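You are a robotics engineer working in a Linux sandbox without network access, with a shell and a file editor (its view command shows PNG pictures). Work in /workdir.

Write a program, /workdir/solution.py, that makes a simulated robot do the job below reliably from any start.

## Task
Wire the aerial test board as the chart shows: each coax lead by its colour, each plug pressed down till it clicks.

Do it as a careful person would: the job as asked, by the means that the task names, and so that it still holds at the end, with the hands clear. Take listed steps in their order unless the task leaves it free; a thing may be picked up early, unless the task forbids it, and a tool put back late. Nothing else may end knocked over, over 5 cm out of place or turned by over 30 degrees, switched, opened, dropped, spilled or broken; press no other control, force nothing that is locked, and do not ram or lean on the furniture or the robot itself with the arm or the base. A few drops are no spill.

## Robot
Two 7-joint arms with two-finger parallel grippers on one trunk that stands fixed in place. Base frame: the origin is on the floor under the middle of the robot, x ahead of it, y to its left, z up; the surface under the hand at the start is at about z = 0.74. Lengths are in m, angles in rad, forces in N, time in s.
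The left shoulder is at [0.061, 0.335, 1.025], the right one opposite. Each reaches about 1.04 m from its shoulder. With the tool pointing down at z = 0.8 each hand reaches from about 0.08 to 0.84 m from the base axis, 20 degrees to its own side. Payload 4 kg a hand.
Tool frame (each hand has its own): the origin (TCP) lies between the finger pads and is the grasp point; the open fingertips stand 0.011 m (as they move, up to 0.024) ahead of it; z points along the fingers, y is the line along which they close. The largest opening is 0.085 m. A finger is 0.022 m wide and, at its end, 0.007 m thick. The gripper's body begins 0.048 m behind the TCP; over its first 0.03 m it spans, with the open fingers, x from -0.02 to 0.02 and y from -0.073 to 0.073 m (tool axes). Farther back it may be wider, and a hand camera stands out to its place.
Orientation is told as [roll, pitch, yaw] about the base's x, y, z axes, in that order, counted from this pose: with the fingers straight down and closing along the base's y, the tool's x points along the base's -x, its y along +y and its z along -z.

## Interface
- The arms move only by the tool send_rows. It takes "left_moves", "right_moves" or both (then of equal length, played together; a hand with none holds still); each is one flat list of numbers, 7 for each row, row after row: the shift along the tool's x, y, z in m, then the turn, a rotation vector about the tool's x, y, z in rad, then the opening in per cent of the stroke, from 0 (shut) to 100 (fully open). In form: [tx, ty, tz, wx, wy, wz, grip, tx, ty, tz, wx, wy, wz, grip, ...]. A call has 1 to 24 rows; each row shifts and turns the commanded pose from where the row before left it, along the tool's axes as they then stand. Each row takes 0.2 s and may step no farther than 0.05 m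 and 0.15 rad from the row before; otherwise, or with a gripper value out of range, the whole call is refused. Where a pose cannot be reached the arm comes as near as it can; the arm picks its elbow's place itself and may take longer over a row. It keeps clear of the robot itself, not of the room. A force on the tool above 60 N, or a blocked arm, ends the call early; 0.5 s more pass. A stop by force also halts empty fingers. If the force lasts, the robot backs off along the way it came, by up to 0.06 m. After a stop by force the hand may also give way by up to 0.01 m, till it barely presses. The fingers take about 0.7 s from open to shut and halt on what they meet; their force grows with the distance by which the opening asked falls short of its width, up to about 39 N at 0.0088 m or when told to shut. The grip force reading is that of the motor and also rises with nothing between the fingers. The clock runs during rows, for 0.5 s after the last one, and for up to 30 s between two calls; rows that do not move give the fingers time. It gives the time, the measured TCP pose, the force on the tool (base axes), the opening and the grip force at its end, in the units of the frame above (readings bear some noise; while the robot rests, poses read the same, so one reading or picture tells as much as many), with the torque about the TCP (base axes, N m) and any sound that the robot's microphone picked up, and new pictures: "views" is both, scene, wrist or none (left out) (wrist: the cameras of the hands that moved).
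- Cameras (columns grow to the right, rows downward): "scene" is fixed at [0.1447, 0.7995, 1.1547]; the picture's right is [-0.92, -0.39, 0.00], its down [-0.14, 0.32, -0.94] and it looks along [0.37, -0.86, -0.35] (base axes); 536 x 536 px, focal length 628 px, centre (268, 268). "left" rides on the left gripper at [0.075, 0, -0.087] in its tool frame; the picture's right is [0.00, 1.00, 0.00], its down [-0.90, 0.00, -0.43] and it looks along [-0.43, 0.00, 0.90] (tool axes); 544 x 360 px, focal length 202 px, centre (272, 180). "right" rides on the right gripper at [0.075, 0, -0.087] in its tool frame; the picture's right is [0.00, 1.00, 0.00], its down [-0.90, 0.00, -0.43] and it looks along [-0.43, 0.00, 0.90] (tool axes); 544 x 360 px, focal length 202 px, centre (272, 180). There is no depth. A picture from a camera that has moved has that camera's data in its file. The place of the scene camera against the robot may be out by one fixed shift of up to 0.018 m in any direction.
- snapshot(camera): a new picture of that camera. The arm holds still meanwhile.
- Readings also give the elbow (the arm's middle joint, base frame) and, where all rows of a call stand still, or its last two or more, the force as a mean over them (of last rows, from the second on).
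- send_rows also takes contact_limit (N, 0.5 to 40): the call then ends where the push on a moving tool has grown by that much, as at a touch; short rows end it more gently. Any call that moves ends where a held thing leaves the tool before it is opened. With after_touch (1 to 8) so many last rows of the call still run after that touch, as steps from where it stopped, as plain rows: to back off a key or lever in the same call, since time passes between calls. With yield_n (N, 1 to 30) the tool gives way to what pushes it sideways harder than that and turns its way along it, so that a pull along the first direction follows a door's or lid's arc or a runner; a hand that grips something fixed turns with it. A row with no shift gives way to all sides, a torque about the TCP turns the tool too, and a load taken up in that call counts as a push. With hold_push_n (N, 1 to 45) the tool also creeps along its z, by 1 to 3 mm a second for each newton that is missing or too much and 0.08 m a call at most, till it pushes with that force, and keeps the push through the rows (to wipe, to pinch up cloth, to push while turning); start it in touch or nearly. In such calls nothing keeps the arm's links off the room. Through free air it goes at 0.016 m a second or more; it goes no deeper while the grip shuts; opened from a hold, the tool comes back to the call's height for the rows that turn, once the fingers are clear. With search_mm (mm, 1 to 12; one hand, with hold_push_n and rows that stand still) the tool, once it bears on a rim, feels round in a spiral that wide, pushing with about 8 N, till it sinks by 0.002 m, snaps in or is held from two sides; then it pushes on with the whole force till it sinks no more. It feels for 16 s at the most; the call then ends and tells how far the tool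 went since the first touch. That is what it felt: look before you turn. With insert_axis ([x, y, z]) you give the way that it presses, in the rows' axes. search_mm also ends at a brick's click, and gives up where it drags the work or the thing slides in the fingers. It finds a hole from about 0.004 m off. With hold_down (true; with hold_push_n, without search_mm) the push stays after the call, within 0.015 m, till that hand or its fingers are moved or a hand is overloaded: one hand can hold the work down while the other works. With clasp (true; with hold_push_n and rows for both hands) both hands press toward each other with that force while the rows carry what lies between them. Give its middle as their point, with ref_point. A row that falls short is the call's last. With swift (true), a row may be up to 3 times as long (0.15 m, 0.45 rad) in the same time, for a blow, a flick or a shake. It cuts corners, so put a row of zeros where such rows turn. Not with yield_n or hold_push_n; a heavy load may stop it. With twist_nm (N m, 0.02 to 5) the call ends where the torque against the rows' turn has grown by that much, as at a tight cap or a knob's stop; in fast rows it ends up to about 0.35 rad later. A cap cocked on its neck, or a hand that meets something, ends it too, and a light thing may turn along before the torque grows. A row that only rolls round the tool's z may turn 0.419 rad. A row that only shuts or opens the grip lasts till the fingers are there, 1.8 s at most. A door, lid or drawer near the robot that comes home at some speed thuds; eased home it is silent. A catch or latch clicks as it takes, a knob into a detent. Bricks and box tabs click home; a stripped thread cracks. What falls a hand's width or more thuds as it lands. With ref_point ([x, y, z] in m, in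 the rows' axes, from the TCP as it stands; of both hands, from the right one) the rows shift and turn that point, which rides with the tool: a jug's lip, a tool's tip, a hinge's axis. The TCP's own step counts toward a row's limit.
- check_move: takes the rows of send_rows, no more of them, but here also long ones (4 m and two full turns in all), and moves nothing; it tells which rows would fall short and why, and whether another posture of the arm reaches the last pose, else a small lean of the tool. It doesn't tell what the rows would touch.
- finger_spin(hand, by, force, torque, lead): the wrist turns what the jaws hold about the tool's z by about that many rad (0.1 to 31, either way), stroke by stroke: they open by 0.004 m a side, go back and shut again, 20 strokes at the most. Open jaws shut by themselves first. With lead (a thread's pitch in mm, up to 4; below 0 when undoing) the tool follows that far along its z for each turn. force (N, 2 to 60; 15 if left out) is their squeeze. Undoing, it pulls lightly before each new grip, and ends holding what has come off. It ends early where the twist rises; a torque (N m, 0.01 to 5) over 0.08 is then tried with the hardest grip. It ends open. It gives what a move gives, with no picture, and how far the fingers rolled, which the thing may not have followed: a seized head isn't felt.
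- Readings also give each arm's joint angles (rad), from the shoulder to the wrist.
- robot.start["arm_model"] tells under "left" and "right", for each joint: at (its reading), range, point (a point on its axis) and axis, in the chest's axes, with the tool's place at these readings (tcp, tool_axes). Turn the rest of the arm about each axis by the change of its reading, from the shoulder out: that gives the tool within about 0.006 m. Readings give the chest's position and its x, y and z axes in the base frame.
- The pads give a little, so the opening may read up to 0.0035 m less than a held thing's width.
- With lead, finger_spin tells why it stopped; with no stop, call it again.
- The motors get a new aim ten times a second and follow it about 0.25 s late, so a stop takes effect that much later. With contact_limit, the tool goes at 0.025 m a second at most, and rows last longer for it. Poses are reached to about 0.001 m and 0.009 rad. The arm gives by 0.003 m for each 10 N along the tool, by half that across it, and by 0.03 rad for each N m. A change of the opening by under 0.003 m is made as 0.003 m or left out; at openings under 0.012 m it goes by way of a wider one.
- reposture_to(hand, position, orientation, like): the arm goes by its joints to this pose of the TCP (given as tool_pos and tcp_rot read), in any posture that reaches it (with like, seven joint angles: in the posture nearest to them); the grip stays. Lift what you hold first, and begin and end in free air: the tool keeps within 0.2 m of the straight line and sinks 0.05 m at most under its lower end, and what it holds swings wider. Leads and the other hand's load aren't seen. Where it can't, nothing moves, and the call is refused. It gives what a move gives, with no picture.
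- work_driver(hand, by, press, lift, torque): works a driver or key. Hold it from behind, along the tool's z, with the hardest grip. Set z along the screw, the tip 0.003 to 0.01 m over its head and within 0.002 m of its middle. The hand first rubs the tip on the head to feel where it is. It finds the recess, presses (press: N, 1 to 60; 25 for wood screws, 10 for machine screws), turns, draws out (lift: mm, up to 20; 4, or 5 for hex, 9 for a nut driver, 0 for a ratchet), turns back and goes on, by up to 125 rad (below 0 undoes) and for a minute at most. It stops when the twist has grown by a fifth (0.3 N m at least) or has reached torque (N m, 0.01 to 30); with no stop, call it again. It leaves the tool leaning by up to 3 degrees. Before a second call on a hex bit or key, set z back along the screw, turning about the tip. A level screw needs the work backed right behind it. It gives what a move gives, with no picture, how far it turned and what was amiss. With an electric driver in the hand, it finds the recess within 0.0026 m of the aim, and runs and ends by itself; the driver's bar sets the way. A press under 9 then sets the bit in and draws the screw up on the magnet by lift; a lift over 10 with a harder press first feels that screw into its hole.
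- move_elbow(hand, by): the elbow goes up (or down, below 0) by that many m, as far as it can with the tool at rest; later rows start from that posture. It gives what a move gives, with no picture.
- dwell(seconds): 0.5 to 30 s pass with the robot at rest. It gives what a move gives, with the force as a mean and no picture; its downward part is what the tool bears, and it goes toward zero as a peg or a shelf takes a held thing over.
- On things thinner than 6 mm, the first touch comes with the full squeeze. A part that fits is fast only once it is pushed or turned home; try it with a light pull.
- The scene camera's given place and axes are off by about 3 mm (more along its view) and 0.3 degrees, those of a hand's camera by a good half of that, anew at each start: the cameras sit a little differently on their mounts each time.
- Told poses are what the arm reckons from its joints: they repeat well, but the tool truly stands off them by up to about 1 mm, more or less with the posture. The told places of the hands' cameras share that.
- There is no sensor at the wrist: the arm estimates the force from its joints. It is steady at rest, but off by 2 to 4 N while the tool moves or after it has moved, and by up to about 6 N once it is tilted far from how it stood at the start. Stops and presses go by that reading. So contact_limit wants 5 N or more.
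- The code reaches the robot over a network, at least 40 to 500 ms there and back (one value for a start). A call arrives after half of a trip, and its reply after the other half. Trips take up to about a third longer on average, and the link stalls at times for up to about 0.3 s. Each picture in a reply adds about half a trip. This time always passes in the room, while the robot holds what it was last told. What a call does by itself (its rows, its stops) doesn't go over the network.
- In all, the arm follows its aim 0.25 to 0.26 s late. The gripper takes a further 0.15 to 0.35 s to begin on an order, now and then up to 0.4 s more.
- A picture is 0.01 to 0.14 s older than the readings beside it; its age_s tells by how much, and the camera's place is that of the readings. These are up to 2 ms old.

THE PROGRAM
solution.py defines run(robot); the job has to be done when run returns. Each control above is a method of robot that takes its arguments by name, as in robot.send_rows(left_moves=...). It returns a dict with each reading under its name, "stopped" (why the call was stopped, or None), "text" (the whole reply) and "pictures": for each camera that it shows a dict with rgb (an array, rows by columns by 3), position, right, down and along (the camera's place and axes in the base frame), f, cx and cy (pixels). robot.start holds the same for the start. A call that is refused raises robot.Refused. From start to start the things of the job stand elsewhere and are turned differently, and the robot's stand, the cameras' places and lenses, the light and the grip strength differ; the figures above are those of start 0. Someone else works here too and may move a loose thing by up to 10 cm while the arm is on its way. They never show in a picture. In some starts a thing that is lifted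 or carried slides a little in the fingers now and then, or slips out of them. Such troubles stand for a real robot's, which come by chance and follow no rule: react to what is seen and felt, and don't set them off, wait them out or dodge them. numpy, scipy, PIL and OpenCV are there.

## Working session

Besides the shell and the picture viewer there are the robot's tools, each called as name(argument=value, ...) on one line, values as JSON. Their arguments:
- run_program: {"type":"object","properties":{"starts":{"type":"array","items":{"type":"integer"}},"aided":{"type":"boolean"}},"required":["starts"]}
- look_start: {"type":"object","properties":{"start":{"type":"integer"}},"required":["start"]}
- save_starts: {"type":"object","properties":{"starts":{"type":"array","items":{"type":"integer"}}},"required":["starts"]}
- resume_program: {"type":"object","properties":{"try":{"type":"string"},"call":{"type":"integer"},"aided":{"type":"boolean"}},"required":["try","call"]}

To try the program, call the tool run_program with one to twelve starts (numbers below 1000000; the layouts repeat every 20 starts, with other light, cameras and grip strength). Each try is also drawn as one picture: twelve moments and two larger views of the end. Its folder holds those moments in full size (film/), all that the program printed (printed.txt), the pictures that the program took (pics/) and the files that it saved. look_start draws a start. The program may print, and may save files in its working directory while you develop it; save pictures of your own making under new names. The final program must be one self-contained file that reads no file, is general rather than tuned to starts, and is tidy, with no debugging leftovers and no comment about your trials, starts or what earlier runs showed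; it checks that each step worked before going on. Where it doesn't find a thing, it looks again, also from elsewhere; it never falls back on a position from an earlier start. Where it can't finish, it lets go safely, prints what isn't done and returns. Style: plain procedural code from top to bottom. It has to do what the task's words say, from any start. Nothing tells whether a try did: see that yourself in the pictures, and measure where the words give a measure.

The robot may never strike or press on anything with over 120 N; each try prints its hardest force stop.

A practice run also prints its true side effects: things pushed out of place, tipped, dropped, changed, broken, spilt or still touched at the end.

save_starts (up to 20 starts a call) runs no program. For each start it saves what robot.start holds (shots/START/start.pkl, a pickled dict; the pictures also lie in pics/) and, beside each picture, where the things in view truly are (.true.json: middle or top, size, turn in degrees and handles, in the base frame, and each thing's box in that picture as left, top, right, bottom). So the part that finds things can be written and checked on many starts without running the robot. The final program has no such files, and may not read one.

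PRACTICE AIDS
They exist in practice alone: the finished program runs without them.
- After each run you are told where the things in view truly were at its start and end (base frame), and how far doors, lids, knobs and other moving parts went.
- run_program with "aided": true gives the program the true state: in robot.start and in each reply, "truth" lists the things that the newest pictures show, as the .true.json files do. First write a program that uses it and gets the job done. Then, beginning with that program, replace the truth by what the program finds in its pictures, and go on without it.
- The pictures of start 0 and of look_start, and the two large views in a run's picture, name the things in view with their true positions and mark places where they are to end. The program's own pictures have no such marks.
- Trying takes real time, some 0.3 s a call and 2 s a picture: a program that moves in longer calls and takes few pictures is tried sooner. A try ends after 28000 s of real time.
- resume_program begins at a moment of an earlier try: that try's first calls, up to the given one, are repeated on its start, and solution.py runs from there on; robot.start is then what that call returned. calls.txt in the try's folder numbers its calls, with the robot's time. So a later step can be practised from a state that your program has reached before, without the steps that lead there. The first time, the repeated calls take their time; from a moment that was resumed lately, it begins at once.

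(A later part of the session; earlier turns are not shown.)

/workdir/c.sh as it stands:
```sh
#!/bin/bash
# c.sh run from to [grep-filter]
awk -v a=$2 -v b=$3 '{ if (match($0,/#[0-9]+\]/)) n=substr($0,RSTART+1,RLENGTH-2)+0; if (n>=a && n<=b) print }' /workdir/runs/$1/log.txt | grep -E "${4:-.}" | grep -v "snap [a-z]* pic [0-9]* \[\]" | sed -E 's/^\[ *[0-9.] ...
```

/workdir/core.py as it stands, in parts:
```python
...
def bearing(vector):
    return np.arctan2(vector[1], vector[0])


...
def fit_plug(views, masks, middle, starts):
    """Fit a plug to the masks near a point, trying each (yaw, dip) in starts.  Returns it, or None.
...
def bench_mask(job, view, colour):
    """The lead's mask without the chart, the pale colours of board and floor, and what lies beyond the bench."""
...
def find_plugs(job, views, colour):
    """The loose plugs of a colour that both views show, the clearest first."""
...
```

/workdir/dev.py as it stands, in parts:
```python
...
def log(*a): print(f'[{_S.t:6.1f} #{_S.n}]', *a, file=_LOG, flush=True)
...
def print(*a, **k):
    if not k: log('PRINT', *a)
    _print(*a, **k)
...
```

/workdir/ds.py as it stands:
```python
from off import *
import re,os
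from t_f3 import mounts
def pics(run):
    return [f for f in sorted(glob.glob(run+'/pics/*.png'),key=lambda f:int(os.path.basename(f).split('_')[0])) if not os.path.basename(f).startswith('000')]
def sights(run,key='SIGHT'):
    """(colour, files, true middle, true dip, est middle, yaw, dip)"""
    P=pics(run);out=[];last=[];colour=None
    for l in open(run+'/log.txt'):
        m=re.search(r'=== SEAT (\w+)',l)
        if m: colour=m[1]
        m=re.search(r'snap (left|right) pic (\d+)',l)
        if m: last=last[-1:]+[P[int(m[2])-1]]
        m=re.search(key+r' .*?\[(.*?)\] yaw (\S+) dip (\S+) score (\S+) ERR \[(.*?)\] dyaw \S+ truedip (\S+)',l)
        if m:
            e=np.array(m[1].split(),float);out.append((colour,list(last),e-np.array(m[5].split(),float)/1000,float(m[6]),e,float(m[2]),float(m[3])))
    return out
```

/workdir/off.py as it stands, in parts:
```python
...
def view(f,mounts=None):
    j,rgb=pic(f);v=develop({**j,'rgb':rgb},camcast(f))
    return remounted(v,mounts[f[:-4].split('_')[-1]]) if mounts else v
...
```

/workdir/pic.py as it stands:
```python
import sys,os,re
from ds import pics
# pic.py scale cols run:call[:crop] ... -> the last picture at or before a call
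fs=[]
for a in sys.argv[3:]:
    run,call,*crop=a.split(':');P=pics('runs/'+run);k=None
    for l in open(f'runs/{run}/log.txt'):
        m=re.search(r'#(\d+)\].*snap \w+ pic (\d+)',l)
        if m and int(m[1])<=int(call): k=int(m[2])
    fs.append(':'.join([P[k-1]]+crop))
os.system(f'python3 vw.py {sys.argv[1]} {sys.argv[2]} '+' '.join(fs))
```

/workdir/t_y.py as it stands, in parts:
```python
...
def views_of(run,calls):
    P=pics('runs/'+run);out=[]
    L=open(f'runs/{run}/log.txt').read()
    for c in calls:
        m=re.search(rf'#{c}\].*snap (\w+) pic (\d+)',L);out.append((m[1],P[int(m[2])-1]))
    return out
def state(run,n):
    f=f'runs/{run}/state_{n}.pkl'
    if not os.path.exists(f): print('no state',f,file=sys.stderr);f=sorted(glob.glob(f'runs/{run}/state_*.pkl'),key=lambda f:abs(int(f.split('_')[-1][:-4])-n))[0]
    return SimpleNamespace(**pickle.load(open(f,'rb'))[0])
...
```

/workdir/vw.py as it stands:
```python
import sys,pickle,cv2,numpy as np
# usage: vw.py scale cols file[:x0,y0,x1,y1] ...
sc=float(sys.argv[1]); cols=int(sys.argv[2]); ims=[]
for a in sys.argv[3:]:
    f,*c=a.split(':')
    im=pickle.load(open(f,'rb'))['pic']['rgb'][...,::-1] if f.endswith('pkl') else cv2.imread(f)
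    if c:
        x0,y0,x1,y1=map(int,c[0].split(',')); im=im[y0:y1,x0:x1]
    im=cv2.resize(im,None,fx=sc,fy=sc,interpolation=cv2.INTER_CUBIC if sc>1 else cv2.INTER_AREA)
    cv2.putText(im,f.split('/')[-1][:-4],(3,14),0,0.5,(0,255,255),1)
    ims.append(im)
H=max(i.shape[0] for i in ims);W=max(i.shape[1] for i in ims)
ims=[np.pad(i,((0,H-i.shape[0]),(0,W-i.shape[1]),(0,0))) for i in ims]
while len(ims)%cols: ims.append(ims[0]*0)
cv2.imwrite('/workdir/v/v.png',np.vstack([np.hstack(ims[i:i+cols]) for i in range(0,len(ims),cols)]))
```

View /workdir/v/v.png

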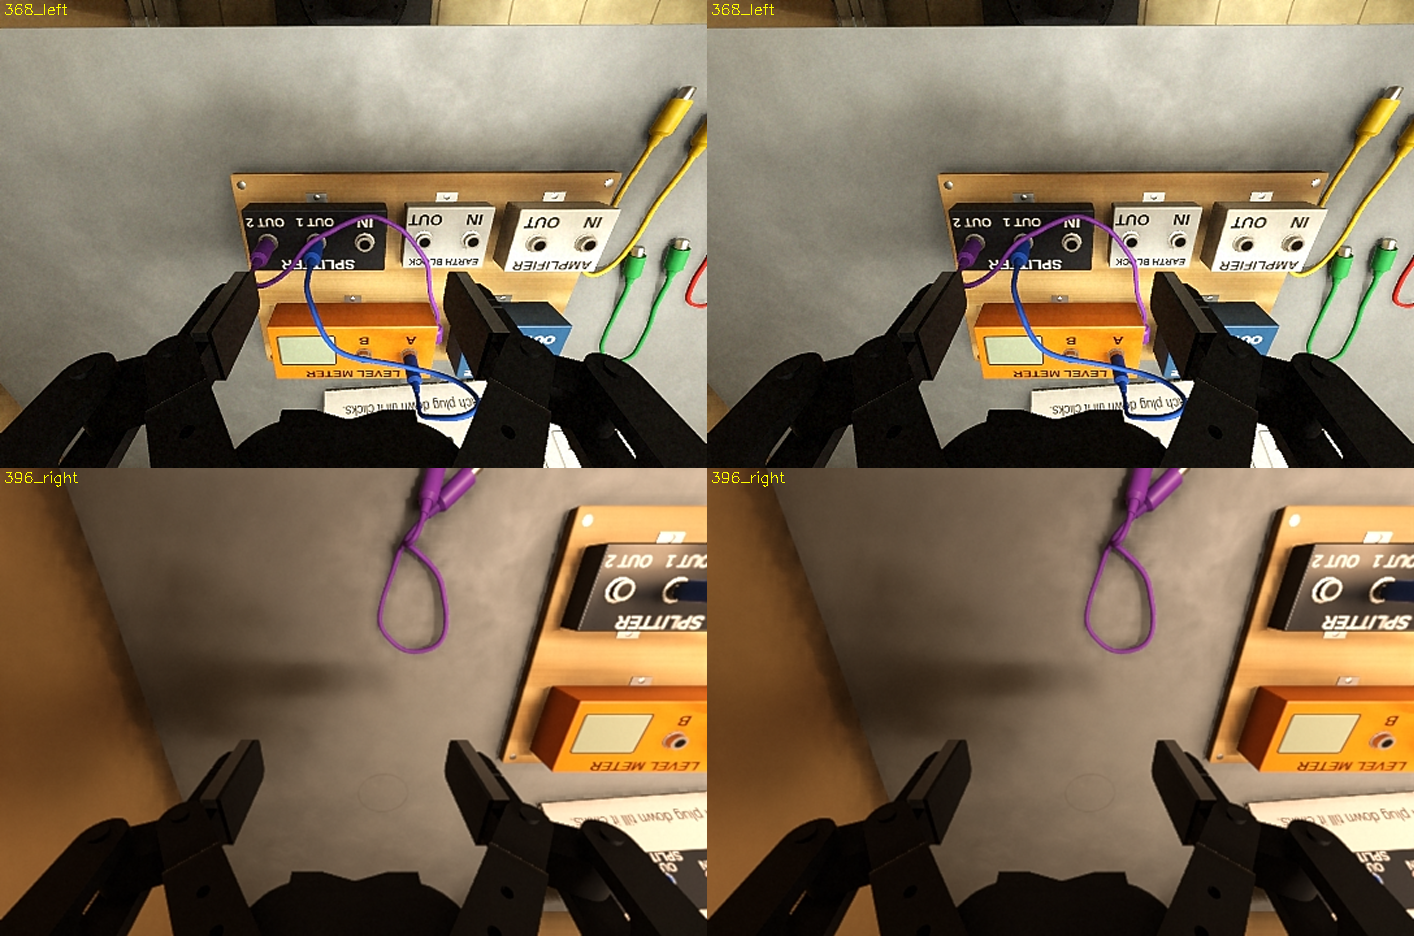

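```bash
cd /workdir && W=150 ./c.sh 053_start1071 321 352 | head -50; python pic.py 2 3 053_start1071:345:150,0,420,200 053_start1071:347:150,0,420,200 053_start1071:350:150,60,420,260 053_start1071:352:150,60,420,260 053_start1071:354:150,60,420,260 053_start1071:356:150,60,420,260
```

```text
#321 FOUND none purple [(([ 0.42 , -0.084, 0.795]), -223.0, 87), (([0.548, 0.095, 0.763]), 16.0, 18)]
#321 AGAIN purple splitter OUT 2
#321 PLAN right None tilt 0 cost 3.4 lean 38 gyaw 90 yaw 0 gap 0.032 land [ 0.5004 -0.2254] plug [ 0.4202 -0.0847 0.794 ] sense 0 bend 90 top 
#322 repo l [0.3383, 0.2333, 1.0841] [-13. 16. -12.] F [1.2, 0.5, -0.5] gap 0.0847 
#323 repo l [0.3229, 0.3347, 1.1384] [-10. 4. -5.] F [1.2, -0.4, -0.6] gap 0.0847 
#324 repo l [0.28, 0.4005, 1.1697] [0 0. -0.] F [0.1, -0.4, 1.2] gap 0.0847 
#325 repo r [0.4138, -0.3246, 1.1579] [-40. -14. 40.] F [-0.6, -0.6, -1.8] gap 0.0853 
#326 repo r [0.4258, -0.0811, 1.1355] [-62. 2. 101.] F [1.0, -2.1, -2.0] gap 0.0853 
#327 repo r [0.2858, 0.0686, 0.9994] [-45. -1. 150.] F [2.7, -1.7, -1.4] gap 0.0853 
#328 repo r [0.4205, -0.1609, 0.9418] [ 0 -52. 90.] F [0.2, -1.1, -0.5] gap 0.0853 
#329 r [0.4197, -0.153, 0.8543] [ 0 -52. 90.] F [-0.3, -1.3, 0.3] gap 0.0316 
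#330 r [0.42, -0.1176, 0.8189] [ 0 -52. 90.] F [-0.3, -1.9, 0.3] gap 0.0316 
#331 r [0.4199, -0.1039, 0.8048] [ 0 -52. 90.] F [-1.1, -2.4, -2.7] gap 0.0316 
#332 r [0.42, -0.104, 0.8049] [ 0 -52. 90.] F [-0.8, -2.4, -2.4] gap 0.0148 
#333 r [0.4202, -0.1042, 0.8455] [ 0 -52. 90.] F [0.9, -1.2, -1.3] gap 0.0148 heard: pop
#334 repo r [0.4204, -0.0933, 0.9925] [ 0 -23. 90.] F [0.8, -0.4, -1.8] gap 0.0148 
#335 repo r [0.4195, -0.1014, 1.1099] [ 0. 0 82.] F [-0.1, -0.3, -1.9] gap 0.0148 
#336 repo r [0.4106, -0.2705, 1.1098] [0 0. 0.] F [0.3, -2.5, -1.5] gap 0.0148 
#337 repo r [0.3984, -0.2433, 0.9373] [0. 0. 0.] F [-0.6, -0.7, -1.9] gap 0.0148 
#338 repo r [0.3657, -0.2257, 0.8164] [0 38. -0.] F [-0.1, 1.7, -0.8] gap 0.0148 
#339 r [0.3664, -0.2258, 0.7823] [0 38. -0.] F [0.7, -0.2, 2.5] gap 0.0148 STOP
#340 r [0.3655, -0.2256, 0.7821] [0 38. -0.] F [0.7, 0.1, 0.1] gap 0.0316 
#341 r [0.3933, -0.226, 0.8183] [0 38. -0.] F [-1.2, -0.3, -1.2] gap 0.0316 
#342 r [0.417, -0.2261, 0.9094] [0 38. -0.] F [0.6, -1.0, -3.0] gap 0.0316 
#343 r [0.417, -0.2261, 0.9092] [0 38. -0.] F [0.7, -1.0, -2.9] gap 0.0853 
#343 === SEAT purple real 494
#344 repo r [0.486, -0.1557, 0.9131] [ 0. 0. -0.] F [-0.5, -0.5, -2.8] gap 0.0853 
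#346 repo r [0.4864, -0.2957, 0.9136] [0. 0. 0.] F [1.3, -0.8, -0.3] gap 0.0853 
#347 FOUND purple [ 0.3707 -0.2431 0.7549] yaw 150 dip -12 score 0.66 ERR [22.7 -6.1 0.9] dyaw 136 truedip 25
#347 PLAN right splitter OUT 2 tilt 0 cost 15.8 lean 38 gyaw -30 yaw 135 gap 0.023 land [ 0.2762 -0.283 ] plug [ 0.3707 -0.2431 0.7549] sense 0 bend 9
#348 repo r [0.3902, -0.2553, 0.9312] [ 0. 50. -30.] F [0.9, -0.1, -0.8] gap 0.0853 
#349 r [0.4103, -0.22, 0.8508] [ 0 50. -30.] F [-1.1, 0.0, 0.2] gap 0.0853 
#351 r [0.3698, -0.2891, 0.8511] [ 0. 50. -30.] F [0.9, 0.1, -0.8] gap 0.0853 
#352 PRINT purple lead: the plug no longer lies where it was seen
#352 === SEAT purple real 509
```

View /workdir/v/v.png

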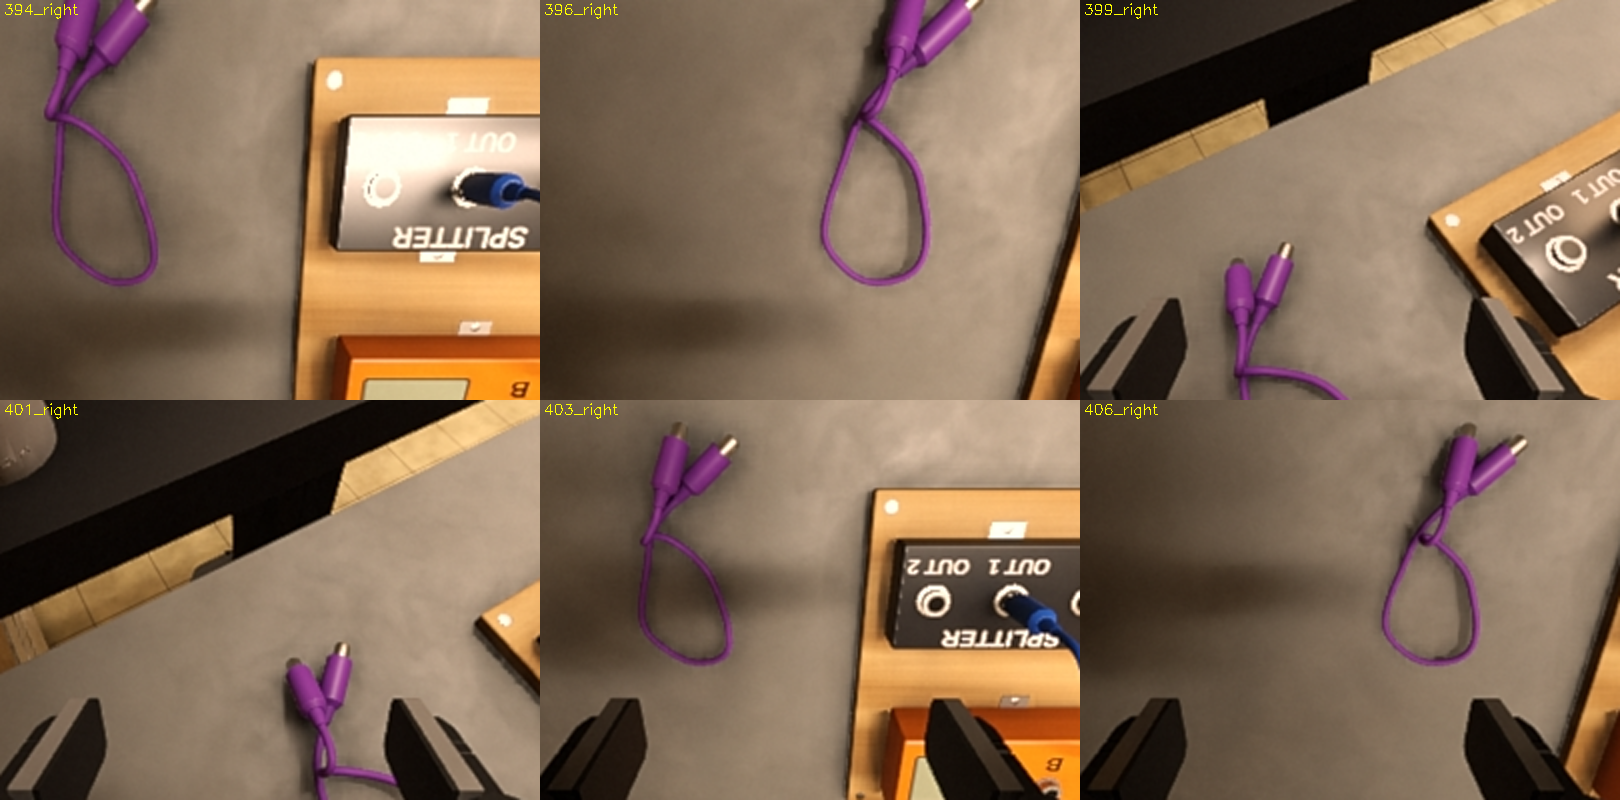

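```bash
cd /workdir && cat off.py | head -40; cat > t_v.py <<'E'
from t_y import *
job=state('053_start1071',352)
V=[view(f,job.mounts) for h,f in views_of('053_start1071',(354,356))]
import core
f0=core.fit_plug
def f(views,masks,middle,starts):
    r=f0(views,masks,middle,starts); print('try',middle,np.degrees(starts[0][0]).round(),r and (r.middle,np.degrees(bearing(r.axis)).round(),r.axis[2].round(2),round(r.score,2)));return r
core.fit_plug=f
print(core.find_plugs(job,V,'purple'))
M=[bench_mask(job,v,'purple') for v in V]
f(V,M,np.array([0.348,-0.237,0.754]),[(np.radians(194),0.4)])
f(V,M,np.array([0.35,-0.219,0.747]),[(np.radians(132),0)])
E
python t_v.py
```

```text
from core import *
import core,json,pickle,time,sys,glob
np.set_printoptions(precision=4,suppress=True,linewidth=170)
W={'red': ['amplifier OUT', 'splitter IN'], 'yellow': ['earth block IN', 'source OUT'], 'green': ['amplifier IN', 'earth block OUT'], 'blue': ['splitter OUT 1','meter A'], 'purple': ['splitter OUT 2','meter B']}
def pic(f):
    j=json.load(open(f[:-4]+'.json'));return j,cv2.imread(f)[...,::-1]
import functools,os
@functools.lru_cache(None)
def _cc(f):
    j,rgb=pic(f);return colour_cast({**j,'rgb':rgb})
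def camcast(f):
    g=os.path.dirname(f)+'/000_'+f.split('_')[-1]
    if not os.path.exists(g): g=(glob.glob('runs/*_start'+f.split('_start')[1].split('/')[0]+'/pics/000_'+f.split('_')[-1]))[0]
    return _cc(g)
def view(f,mounts=None):
    j,rgb=pic(f);v=develop({**j,'rgb':rgb},camcast(f))
    return remounted(v,mounts[f[:-4].split('_')[-1]]) if mounts else v
def fmt(p): return f'{p.middle} yaw {np.degrees(np.arctan2(p.axis[1], p.axis[0])):.0f} dip {-np.degrees(np.arcsin(p.axis[2])):.0f} score {p.score:.2f}'
try [ 0.352 -0.231  0.751] 25.0 None
try [ 0.353 -0.231  0.767] -53.0 None
try [ 0.349 -0.214  0.747] -43.0 None
try [ 0.339 -0.233  0.747] -97.0 None
try [ 0.348 -0.228  0.783] -41.0 None
[]
try [ 0.348 -0.237  0.754] 194.0 (array([ 0.349, -0.236,  0.752]), np.float64(163.0), np.float64(-0.33), np.float64(0.8))
try [ 0.35  -0.219  0.747] 132.0 None
```

```bash
cd /workdir && python pp.py 053_start157 | cut -c1-200 | head -14; python pp.py -b 053_start152 053_start153 053_start154 | cut -c1-200 | tail -32
```

```text
## 053_start157
#23 pur R splOUT2 c4.1 38/-1>-60 land-126 nat-24 OK-6
#57 pur [r0.15 b+6 t-44 d16] R metB c2.7 45/10>-60- OK-1
#92 blu R splOUT1 c5.6 38/18>-45 land-108 nat-27 OK-2
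#128 blu [r0.14 b-3 t-46 d29] R metA c3.2 45/26>-60- F R UNCL
#169 blu REPRESS meter A !plug in meter A did not click
#180 blu - - - - AGAIN R None c3.5 45/-45>0 pop#213
#226 blu NONE NONE !no hand can take a plug
#234 blu NONE NONE !no hand can take a plug
#238 blu NONE !no hand can take a plug
#242 blu NONE NONE !no hand can take a plug
#246 blu NONE NONE !no hand can take a plug
#250 yel L srcOUT c1.6 45/25>30 land90 nat+30 OK-2
#284 yel [r0.11 b-7 t+65 d29] L earIN c7.0 45/-25>-0+ F OK-6
#200 yel [r0.13 b-15 t+46 d15] NONE AGAIN L srcOUT c3.6 45/15>45 land126 nat+24 pop#214 OK-0
#332 gre NONE L None c8.9 8/-1>-0 ROOM !something was in the fingers' wa
#350 gre L ampIN c10.5 31/140>0 land72 nat+18 !plug no longer lies where it was
#361 gre [r0.06 b+38 t+116 d-0] L None c8.4 20/8>-0 ROOM !something was in the fingers' wa
#380 gre L ampIN c15.2 38/18>-135 land126 nat+9 F OK0 blocked#416
#417 gre pop#418 [r0.11 b+8 t-49 d14] L earOUT c3.7 31/-103>0+ OK-1 CHECKED 9 {'earth block IN': 2.5}
#467 yel NONE AGAIN L None c3.2 38/0>0 pop#483
#525 yel - - AGAIN L srcOUT c15.5 31/-75>-45 land72 nat+18 pop#550 OK-0
#567 yel - - AGAIN L None c3.8 31/-75>0 pop#599
#611 yel L srcOUT c22.0 45/29>-30 land66 nat-6 REF OK0
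#647 yel [r0.07 b+0 t+149 d75] - AGAIN L srcOUT c21.3 38/-90>-30 land102 nat+18 pop#675 OK1
#691 yel [r0.10 b+12 t+41 d14] L earIN c11.9 31/-37>0+ F OK-1 !done: all leads are wired as the
## 053_start153
#54 pur [r0.12 b+7 t-53 d24] R metB c2.8 45/25>135+ REF OK-7
#196 yel [r0.11 b-6 t+59 d30] L earIN c7.7 38/-49>15+ REF PUSHED PUSHED left the tool#236 R UNCL
#246 yel REPRESS earth block IN !plug in earth block IN did not c
#259 yel NONE AGAIN L None c3.2 38/30>0 pop#278
#324 yel [r0.07 b-39 t-135 d70] L earIN c5.1 38/-75>30+ !plug no longer lies where it was
#344 yel L earIN c5.3 38/-90>45+ !plug no longer lies where it was
#355 yel AGAIN R srcOUT c7.4 45/15>30 land132 nat+18 pop#370 F OK-2
#388 yel [r0.11 b-23 t+1 d73] L earIN c5.5 38/-60>45+ !left arm cannot follow the way
#439 red L ampOUT c8.7 45/-42>30 land102 nat+18 ROOM !something was in the fingers' wa
#537 gre L ampIN c4.7 31/-6>15 land84 nat+21 left the tool#557 !plug slipped out of the fingers
#594 gre [r0.15 b-4 t-15 d25] L earOUT c7.3 38/-111>0+ PUSHED !plug slid away from the fingers
#651 yel R earIN c11.7 45/-30>0+ left the tool#674 !right arm was stopped: stopped (
#678 yel R earIN c11.6 45/0>0+ PUSHED !plug slid away from the fingers
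#701 yel AGAIN L None c3.4 31/-75>0 pop#717
#761 yel [r0.12 b+17 t+77 d14] L earIN c10.3 38/-43>15+ OK-1 !done: all leads are wired as the
## 053_start154
#22 pur R splOUT2 c2.1 38/24>-30 land-102 nat-18 left the tool#37 !right arm was stopped: stopped (
#142 blu [r0.17 b+20 t-24 d31] R metA c3.7 45/54>-60- left the tool#160 !right arm was stopped: stopped (
#376 gre [r0.10 b+35 t-31 d14] R earOUT c3.5 38/-85>-0+ F OK-3 !done: all leads are wired as the
```

```bash
cd /workdir && cat > t_v.py <<'E'
from t_y import *
job=state('053_start1071',352)
V=[view(f,job.mounts) for h,f in views_of('053_start1071',(354,356))]
import core,time
M=[bench_mask(job,v,'purple') for v in V]
ls=core.least_squares
def spy(*a,**k):
    r=ls(*a,**k)
    if k.get('max_nfev')==15: print('    ',r.x[:3],np.degrees(r.x[3:5]).round(),r.x[5:].round(2),round(r.cost,1))
    return r
core.least_squares=spy
def f(middle,starts):
    r=fit_plug(V,M,np.array(middle),starts); print('try',middle,r and (r.middle,np.degrees(bearing(r.axis)).round(),r.axis[2].round(2),round(r.score,2)))
f([0.35,-0.219,0.747],[(np.radians(132),0)])
f([0.348,-0.237,0.754],[(np.radians(170),0.4)])
for m in ([0.352,-0.231,0.751],[0.349,-0.214,0.747],[0.339,-0.233,0.747]):
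    f(m,[(q*np.pi/2,0) for q in range(4)]+[(0,.8),(3.14,.8)])
E
python t_v.py; W=150 ./c.sh 053_start157 140 180
```

```text
     [ 0.35  -0.223  0.753] [121.  21.] [2.08 1.15] 308.3
try [0.35, -0.219, 0.747] None
     [ 0.349 -0.236  0.752] [162.  17.] [1.36 0.94] 362.2
try [0.348, -0.237, 0.754] (array([ 0.349, -0.236,  0.752]), np.float64(162.0), np.float64(-0.29), np.float64(0.8))
     [ 0.349 -0.236  0.752] [162.  17.] [1.32 0.91] 374.4
     [ 0.354 -0.231  0.752] [297.  -2.] [2.4  1.45] 358.5
try [0.352, -0.231, 0.751] None
     [ 0.349 -0.224  0.753] [107.  21.] [2.27 2.03] 266.1
     [ 0.351 -0.233  0.757] [282. -28.] [2.23 2.44] 258.1
try [0.349, -0.214, 0.747] None
     [ 0.35  -0.235  0.754] [169.  23.] [1.34 1.29] 342.4
     [ 0.349 -0.229  0.753] [276.   3.] [1.84 1.91] 322.1
try [0.339, -0.233, 0.747] None
#140 SIGHT [ 0.3704 -0.319 0.7554] yaw -154 dip 28 score 0.91 ERR [-1.6 0 -0.6] dyaw -7 truedip 30
#141 r [0.358, -0.3249, 0.8456] [0 17. 26.] F [0.2, -0.6, 0.4] gap 0.032 
#142 r [0.3698, -0.3189, 0.797] [0 17. 26.] F [0.7, -1.2, 0.7] gap 0.032 
#143 ONEVIEW blue [ 0.3715 -0.3189 0.7517] yaw -154 dip 18 score 0.86 ERR [-0.5 0.1 -4.3] dyaw -7 truedip 30
#143 LAST planned [ 0.3704 -0.319 0.7554] yaw -154 dip 28 score 0.91 ERR [-1.6 0 -0.6] dyaw -7 truedip 30 
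#144 r [0.3733, -0.3171, 0.7777] [0 17. 26.] F [0.4, -1.1, -0.9] gap 0.032 
#145 r [0.3736, -0.3172, 0.7779] [0 17. 26.] F [0.4, -1.1, -0.8] gap 0.0148 
#146 r [0.3739, -0.3167, 0.8178] [0 17. 26.] F [-0.4, -2.4, -1.6] gap 0.0148 
#147 repo r [0.3674, -0.2581, 0.9005] [0 0. 19.] F [0.0, -0.7, -0.7] gap 0.0148 
#148 repo r [0.3303, -0.1954, 0.9001] [0 0. -3.] F [-0.2, -0.4, -0.2] gap 0.0148 
#149 repo r [0.3578, -0.1275, 0.8998] [ 0. 0. -24.] F [0.3, -1.7, 0.0] gap 0.0148 
#150 repo r [0.4571, -0.0812, 0.8984] [ 0. -15. -51.] F [-0.8, -1.0, 0.5] gap 0.0148 
#151 repo r [0.5224, -0.0462, 0.8958] [ 0. -45. -60.] F [-0.5, -0.9, -1.2] gap 0.0148 
#152 repo r [0.5404, -0.0768, 0.8662] [ 0. -45. -60.] F [-0.7, -1.0, -1.8] gap 0.0148 
#153 repo r [0.5405, -0.0765, 0.8541] [ 0. -45. -60.] F [-0.3, -0.5, -0.2] gap 0.0148 
#154 shift blue [ 0.5496 -0.0924 0.8401] [0.001 0.7077]
#154 SLIDE 1.0
#154 OTHER [ 0.42 -0.189 0.794] rel [ 0.0375 -0.1605 -0.0601] yaw -223.0 dip 90
#154 INHAND off [-3. 0.3 3.1] dip 77 want 90
#155 r [0.5406, -0.0766, 0.8415] [ 0 -45. -60.] F [-0.2, -1.3, -0.8] gap 0.0148 
#156 r [0.5404, -0.0764, 0.8365] [ 0. -45. -60.] F [0.1, -1.0, 0.6] gap 0.0148 STOP
#156 FEEL_ {'hold_push_n': 9, 'search_mm': 3}
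#157 r [0.5385, -0.0762, 0.8333] [ 1. -46. -60.] F [-0.6, -3.1, 8.1] gap 0.0148 the right tool went since the first touch: [-0.0018, -0.0001, -0.0031]
#158 repo r [0.5383, -0.0755, 0.8334] [ 0. -45. -60.] F [-0.7, -2.1, 1.0] gap 0.0148 
#159 r [0.5344, -0.0657, 0.8221] [ 1. -45. -60.] F [-10.5, 5.6, 20.2] gap 0.0148 
#160 shift blue [ 0.5496 -0.0927 0.817 ] [0.005 0.3329]
#160 HEIGHT None true [([-0.0046, 0.0087, 0.004 ])]
#161 r [0.5341, -0.0653, 0.8216] [ 1. -45. -60.] F [0.1, -2.8, -1.0] gap 0.0238 
#161 ROCK_ meter A
#162 repo r [0.5429, -0.0818, 0.8596] [ 0. -45. -60.] F [0.3, -2.4, -0.7] gap 0.0238 
#163 r [0.5432, -0.0813, 0.8597] [ 0. -45. -60.] F [0.4, -1.5, -0.1] gap 0.0 
#164 r [0.5432, -0.081, 0.8295] [ 0. -45. -60.] F [0.3, -3.3, -0.8] gap 0.0 
#165 r [0.5432, -0.0804, 0.8214] [ 0. -45. -60.] F [-0.5, 0.0, 5.8] gap 0.0119 
#165 PRESSED off [ 2.8 -3.6 -4.7] UNCLICKED
#166 r [0.5431, -0.0804, 0.8214] [ 1. -45. -60.] F [-0.4, -1.3, 0.3] gap 0.032 
#167 r [0.5271, -0.0537, 0.8507] [ 0 -45. -60.] F [-0.1, -1.9, -0.8] gap 0.032 
#168 r [0.5135, -0.0293, 0.9388] [ 0 -45. -60.] F [0.3, -1.9, -0.2] gap 0.032 
#169 r [0.5134, -0.0295, 0.9386] [ 0 -45. -60.] F [0.2, -1.6, -0.4] gap 0.0853 
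#169 === SEAT blue real 263
#169 REPRESS meter A
#170 repo r [0.4119, -0.1841, 1.1867] [-21. -37. -27.] F [0.1, -1.8, 0.6] gap 0.0853 
#171 repo r [0.2798, -0.36, 1.17] [ 0. 0 0.] F [0.0, -0.4, -0.7] gap 0.0853 
#172 repo l [0.5325, 0.3499, 1.0613] [ 4. -27. -17.] F [-1.2, 3.7, -0.3] gap 0.0853 
#173 repo l [0.5166, -0.0357, 0.9161] [ 0. -45. -60.] F [-0.7, 1.5, 0.3] gap 0.0853 
#174 l [0.52, -0.0422, 0.9088] [ 0. -45. -60.] F [-0.5, 0.5, 1.3] gap 0.0324 
#175 l [0.5449, -0.0845, 0.8596] [ 0. -45. -60.] F [-0.6, 2.2, 1.5] gap 0.0324 
#176 shift blue [ 0.5496 -0.0927 0.817 ] [-0.016 0. ]
#176 HEIGHT None true []
#177 l [0.545, -0.0845, 0.8596] [ 0. -45. -60.] F [-0.7, 2.4, 1.4] gap 0.0324 
#178 l [0.529, -0.0569, 0.8914] [ 0. -45. -60.] F [0.0, 1.2, -0.4] gap 0.0324 
#179 l [0.5144, -0.0322, 0.98] [ 0. -45. -60.] F [-0.1, 0.9, 0.5] gap 0.0324 
#180 l [0.5145, -0.0324, 0.9797] [ 0. -45. -60.] F [-0.3, 0.8, 0.6] gap 0.0853 
#180 PRINT blue lead: the plug in meter A did not click
#180 === SEAT blue real 274
```

```bash
cd /workdir && cat > t_tilt.py <<'E'
import re,glob,numpy as np,sys
rows=[]
for f in sorted(glob.glob('runs/0[345]*/log.txt')):
    if int(f.split('/')[1][:3])<int(sys.argv[1]): continue
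    txt=open(f).read()
    for blk in re.split(r'(?=\[ *[\d.]+ #\d+\] === SEAT)',txt)[1:]:
        s=re.search(r'SIGHT \[(.*?)\] yaw (\S+) dip (\S+) score (\S+) ERR \[(.*?)\] dyaw \S+ truedip (\S+)',blk)
        i=re.search(r'#(\d+)\] INHAND off \[(.*?)\] dip (\S+) want (\S+)',blk)
        p=re.search(r'PLAN (\w)\w+ (.*?) tilt (\S+) cost (\S+) lean (\S+) gyaw (\S+) yaw (\S+) gap \S+ land (None|\[.*?\])',blk)
        if s and i and p:
            ok='PRESSED' in blk and 'UNCLICKED' not in blk
            rows.append((f.split('/')[1],int(i[1]),p[8]=='None',float(s[3]),float(s[6]),float(i[3]),np.array(i[2].split(),float),ok,'FEEL_' in blk,'ROCK_' in blk,p[2],p[5]))
print(len(rows))
for second in (False,True):
    R=[r for r in rows if r[2]==second]
    t=np.array([90-r[5] for r in R]);print('second' if second else 'first',len(R),'tilt pct',np.percentile(t,[50,75,90,95,99,100]),'ok',np.mean([r[7] for r in R]).round(3))
    for lo,hi in ((0,3),(3,6),(6,9),(9,12),(12,90)):
        Q=[r for r in R if lo<=90-r[5]<hi]
        if Q: print('  ',lo,hi,len(Q),'ok %.2f feel %.2f rock %.2f'%tuple(np.mean([r[k] for r in Q]) for k in (7,8,9)),'truedip',np.percentile([r[4] for r in Q],[10,50,90]))
for r in rows:
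    if 90-r[5]>=8 or not r[7]: print(*r)
E
python t_tilt.py 38
```

```text
412
first 217 tilt pct [  1.    2.    4.4   6.   90.  180. ] ok 0.977
   0 3 174 ok 1.00 feel 0.11 rock 0.02 truedip [0. 0. 0.]
   3 6 30 ok 0.93 feel 0.40 rock 0.07 truedip [ 0.   0.  17.1]
   6 9 6 ok 0.67 feel 0.67 rock 0.00 truedip [0. 0. 0.]
   9 12 2 ok 1.00 feel 0.50 rock 0.00 truedip [0. 0. 0.]
second 195 tilt pct [ 2.    4.    5.    8.3  17.78 72.  ] ok 0.964
   0 3 108 ok 0.99 feel 0.27 rock 0.03 truedip [18. 21. 42.]
   3 6 70 ok 0.99 feel 0.44 rock 0.01 truedip [18.  29.  45.1]
   6 9 7 ok 0.86 feel 0.86 rock 0.14 truedip [14.4 20.  42.4]
   9 12 5 ok 0.80 feel 0.80 rock 0.80 truedip [19.  32.  68.8]
   12 90 5 ok 0.40 feel 0.20 rock 0.60 truedip [17.4 18.  25.2]
038_start93 158 False -0.0 0.0 0.0 [-0.9  0.1 -0.8] True False False splitter OUT 1 38
039_start87 569 False -0.0 0.0 0.0 [-3.5 -0.6 -1.4] True False True amplifier IN 31
040_start65 175 False -0.0 0.0 0.0 [-0.3 -1.8 -0.6] True False False splitter OUT 1 45
041_start68 177 False -0.0 0.0 0.0 [-0.7 -0.3  0.9] True False False source OUT 45
042_start121 330 True 13.0 18.0 84.0 [0.5 0.5 4.8] False True True splitter IN 38
042_start122 287 True -0.0 9.0 82.0 [ 0.7  0.2 -2.2] True True False splitter IN 38
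042_start122 359 True 42.0 47.0 86.0 [-0.9  0.5 -1.2] False False False earth block OUT 38
042_start122 392 True 39.0 32.0 82.0 [ 0.8  0.  -2.2] True True False earth block OUT 38
042_start130 117 False -0.0 0.0 82.0 [ 0.1  0.4 -3. ] False True False splitter OUT 1 31
042_start130 409 True 9.0 19.0 80.0 [-1.3  1.3 -1.7] True True True splitter IN 38
042_start132 263 False -0.0 0.0 84.0 [ 1.2 -0.3 -1.8] False True False amplifier OUT 31
042_start134 110 False -0.0 0.0 85.0 [-0.8 -0.6 -2. ] False True False splitter OUT 1 31
042_start137 428 True 11.0 17.0 60.0 [ 1.5 -0.1 -0.1] False False True splitter IN 38
042_start137 848 False -0.0 0.0 85.0 [-1.   0.2 -0.4] False False True amplifier IN 45
045_start140 456 True 31.0 37.0 79.0 [-2.8 -0.1 -0.6] True True True splitter IN 38
045_start150 292 True 16.0 19.0 80.0 [ 4.1 -0.7 -1.9] True True True splitter IN 38
045_start152 530 False -0.0 0.0 -90.0 [-4.3 -0.4 -3.2] False False True amplifier IN 38
045_start153 248 True 81.0 90.0 81.0 [-1.2  0.1  1.7] True True False earth block IN 45
045_start154 497 False 5.0 0.0 81.0 [-1.9 -0.5  4.5] True True False amplifier OUT 45
045_start157 358 True 14.0 18.0 73.0 [-3.7  0.1  4. ] False False True earth block OUT 38
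045_start159 366 True 11.0 18.0 82.0 [ 2.8  0.1 -0.4] True False False earth block OUT 38
052_start140 107 True 17.0 18.0 18.0 [-0.2 -0.4 -0.7] True False False meter B 45
053_start1028 271 True 26.0 29.0 88.0 [-0.7  0.1  0.3] False False True meter A 45
053_start1028 510 False -0.0 0.0 81.0 [-2.2 -0.6  1.5] True False False amplifier IN 38
053_start1071 2575 True 16.0 18.0 78.0 [-2.8  0.2  0.8] True False False meter B 45
053_start153 232 True 30.0 32.0 79.0 [-3.8 -0.2  4.2] False False True earth block IN 38
053_start157 154 True 28.0 30.0 77.0 [-3.   0.3  3.1] False True True meter A 45
```

```bash
cd /workdir && cat > t_rock.py <<'E'
import re,glob,numpy as np,sys
A=lambda s:np.array(s.replace(',',' ').split(),float)
for f in sorted(glob.glob('runs/0[345]*/log.txt')):
    if int(f.split('/')[1][:3])<int(sys.argv[1]): continue
    txt=open(f).read()
    for blk in re.split(r'(?=\[ *[\d.]+ #\d+\] === SEAT)',txt)[1:]:
        if 'ROCK_' not in blk or 'REPRESS' in blk: continue
        pre=blk[:blk.index('ROCK_')];L=pre.split('\n')
        k=max(i for i,l in enumerate(L) if 'SLIDE' in l)
        rim=[A(m[1]) for l in L[:k] if (m:=re.search(r'(?:repo|send) \w \[(.*?)\]',l))][-1]
        P=[A(m[1]) for l in L[k:] if (m:=re.search(r'(?:repo|send) \w \[(.*?)\]',l))]
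        h=re.findall(r'HEIGHT (\S+) true \[(.*)\]',pre)
        sh=re.findall(r'shift \w+ \[.*?\] \[(.*?)\]',pre)
        print(f.split('/')[1],re.match(r'\[ *[\d.]+ #(\d+)',blk)[1],'drift %.1f dz %.1f'%(1000*np.hypot(*(P[-2]-rim)[:2]),1000*(P[-2]-rim)[2]+18),h[-1][0][:6] if h else '',sh[-1],re.sub(r'array|\s+',' ',h[-1][1]) if h else '','UNCL' if 'UNCLICKED' in blk else 'ok')
E
python t_rock.py 30
```

```text
032_start34 316 drift 4.9 dz -9.5 -0.000 0.0055 0.7492  ([-0.0038, -0.0007, 0.003 ]) UNCL
033_start54 269 drift 2.6 dz -13.0 0.0025 0.0025 0.8363  ([0.004 , 0.0013, 0.005 ]) ok
036_start57 57 drift 0.8 dz -7.2 0.0045 0.0005 0.8069  ([-0.0017, 0.0021, 0.005 ]) ok
036_start58 60 drift 10.4 dz -10.5 None 0.0045 0.3444  ([ 0.0119, -0.0123, 0.004 ]) UNCL
036_start60 54 drift 5.5 dz -19.5 None 0.016 0.     UNCL
036_start60 195 drift 1.6 dz -3.4 None 0.     0.4209  ([-0.0067, 0.0067, 0.007 ]) UNCL
036_start61 56 drift 2.4 dz -4.0 0.0054 -0.0005  0.7659  ([-0.0023, 0.0034, 0.006 ]) UNCL
036_start62 505 drift 0.9 dz -9.3 0.0019 0.003  0.7529  ([-0.0008, -0.0004, 0.002 ]) ok
036_start62 564 drift 6.2 dz -14.2 0.0029 0.002  0.6644  ([-0.0073, -0.0009, 0.003 ]) UNCL
036_start67 364 drift 3.0 dz -5.5 0.0060 -0.001   0.8477  ([-0.0047, -0.0028, 0.006 ]) UNCL
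036_start71 582 drift 1.3 dz -7.0 0.0029 0.002  0.4997  ([-0.0021, 0.0003, 0.005 ]) ok
036_start72 56 drift 1.8 dz -6.8 0.0060 -0.001  0.678  ([-0.0031, 0.0047, 0.006 ]) UNCL
036_start73 55 drift 1.8 dz -5.9 None -0.001   0.4325  ([ 0.0031, -0.0041, 0.006 ]) UNCL
036_start73 420 drift 1.8 dz -8.4 0.0034 0.0015 0.5613  ([-0.0026, -0.0013, 0.004 ]) ok
037_start75 117 drift 1.1 dz -6.3 0.0045 0.0005 0.8055  ([0.0016, 0.0027, 0.005 ]) ok
037_start75 176 drift 12.9 dz -12.1 None -0.016  0.     ([-0.0025, -0.0071, -0.002 ]) UNCL
037_start78 171 drift 6.4 dz -18.9 -0.003 0.0085 0.7288  ([-0.0022, -0.0008, 0.001 ]) UNCL
037_start80 328 drift 4.3 dz -15.7 -0.002 0.007  0.6559  ([-0.0059, -0.0006, 0.001 ]) UNCL
037_start80 427 drift 1.0 dz -11.1 None 0.0035 0.4451  ([-0.0008, -0.0006, 0.002 ]) ok
039_start87 554 drift 2.0 dz -12.6 0.0005 0.0045 0.6367  ([-0.0011, -0.0001, 0.002 ]) ok
042_start121 91 drift 3.1 dz -17.7 0.0045 0.0005 0.8704  ([-0.0016, 0.0009, 0.006 ]) ok
042_start121 306 drift 2.2 dz -12.2 0.0019 0.003 0.826  ([ 0.0035, -0.0021, 0.005 ]) UNCL
042_start130 384 drift 2.8 dz -8.8 0.0039 0.001 0.629  ([-0.0024, -0.0001, 0.005 ]) ok
042_start133 128 drift 2.5 dz -16.2 0.0039 0.001  0.8712  ([-0.0008, 0.0017, 0.005 ]) ok
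042_start137 401 drift 6.4 dz -7.2 -0.000 0.0055 0.7976  ([-0.0064, 0.001 , 0.002 ]) UNCL
042_start137 820 drift 4.8 dz -8.8 0.0019 0.003 0.822  ([-0.0053, -0.0025, 0.004 ]),  ([ 0.0097, 0.0245, -0.009 ]) UNCL
042_start137 1360 drift 0.4 dz -8.2 0.0034 0.0015 0.8235  ([-0.0003, -0.0015, 0.004 ]) ok
042_start137 1414 drift 1.4 dz -8.2 0.0019 0.003  0.8009  ([-0.0003, 0.0005, 0.004 ]) ok
045_start140 429 drift 0.9 dz -13.8 0.0025 0.0025 0.8198  ([ 0.0005, -0.0006, 0.004 ]) ok
045_start150 266 drift 1.6 dz -3.4 0.0034 0.0015 0.7988  ([-0.0026, -0.0006, 0.004 ]) ok
045_start152 502 drift 1.7 dz -10.3 -0.005 0.01   0.6783  ([ 0.0011, -0.001 , 0.005 ]) UNCL
045_start156 242 drift 1.5 dz -16.8 0.0014 0.0035 0.8686  ([-0.0009, -0.0004, 0.002 ]) ok
045_start157 328 drift 3.3 dz -14.4 None 0.0095 0.2625  ([ 0.0046, -0.0018, 0. ]) UNCL
053_start1028 245 drift 3.4 dz -16.8 0.0029 0.002 0.866  ([-0.0007, 0.0011, 0.004 ]) UNCL
053_start1071 2508 drift 3.2 dz -18.3 0.0039 0.001  0.4754  ([ 0.0018, -0.0013, 0.004 ]) ok
053_start1076 97 drift 2.0 dz -19.7 0.0034 0.0015 0.8569  ([-0.0006, 0.0006, 0.004 ]) ok
053_start153 196 drift 6.1 dz -18.0 None 0.016  0.0778  UNCL
053_start157 128 drift 12.4 dz -14.0 None 0.005  0.3329  ([-0.0046, 0.0087, 0.004 ]) UNCL
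```

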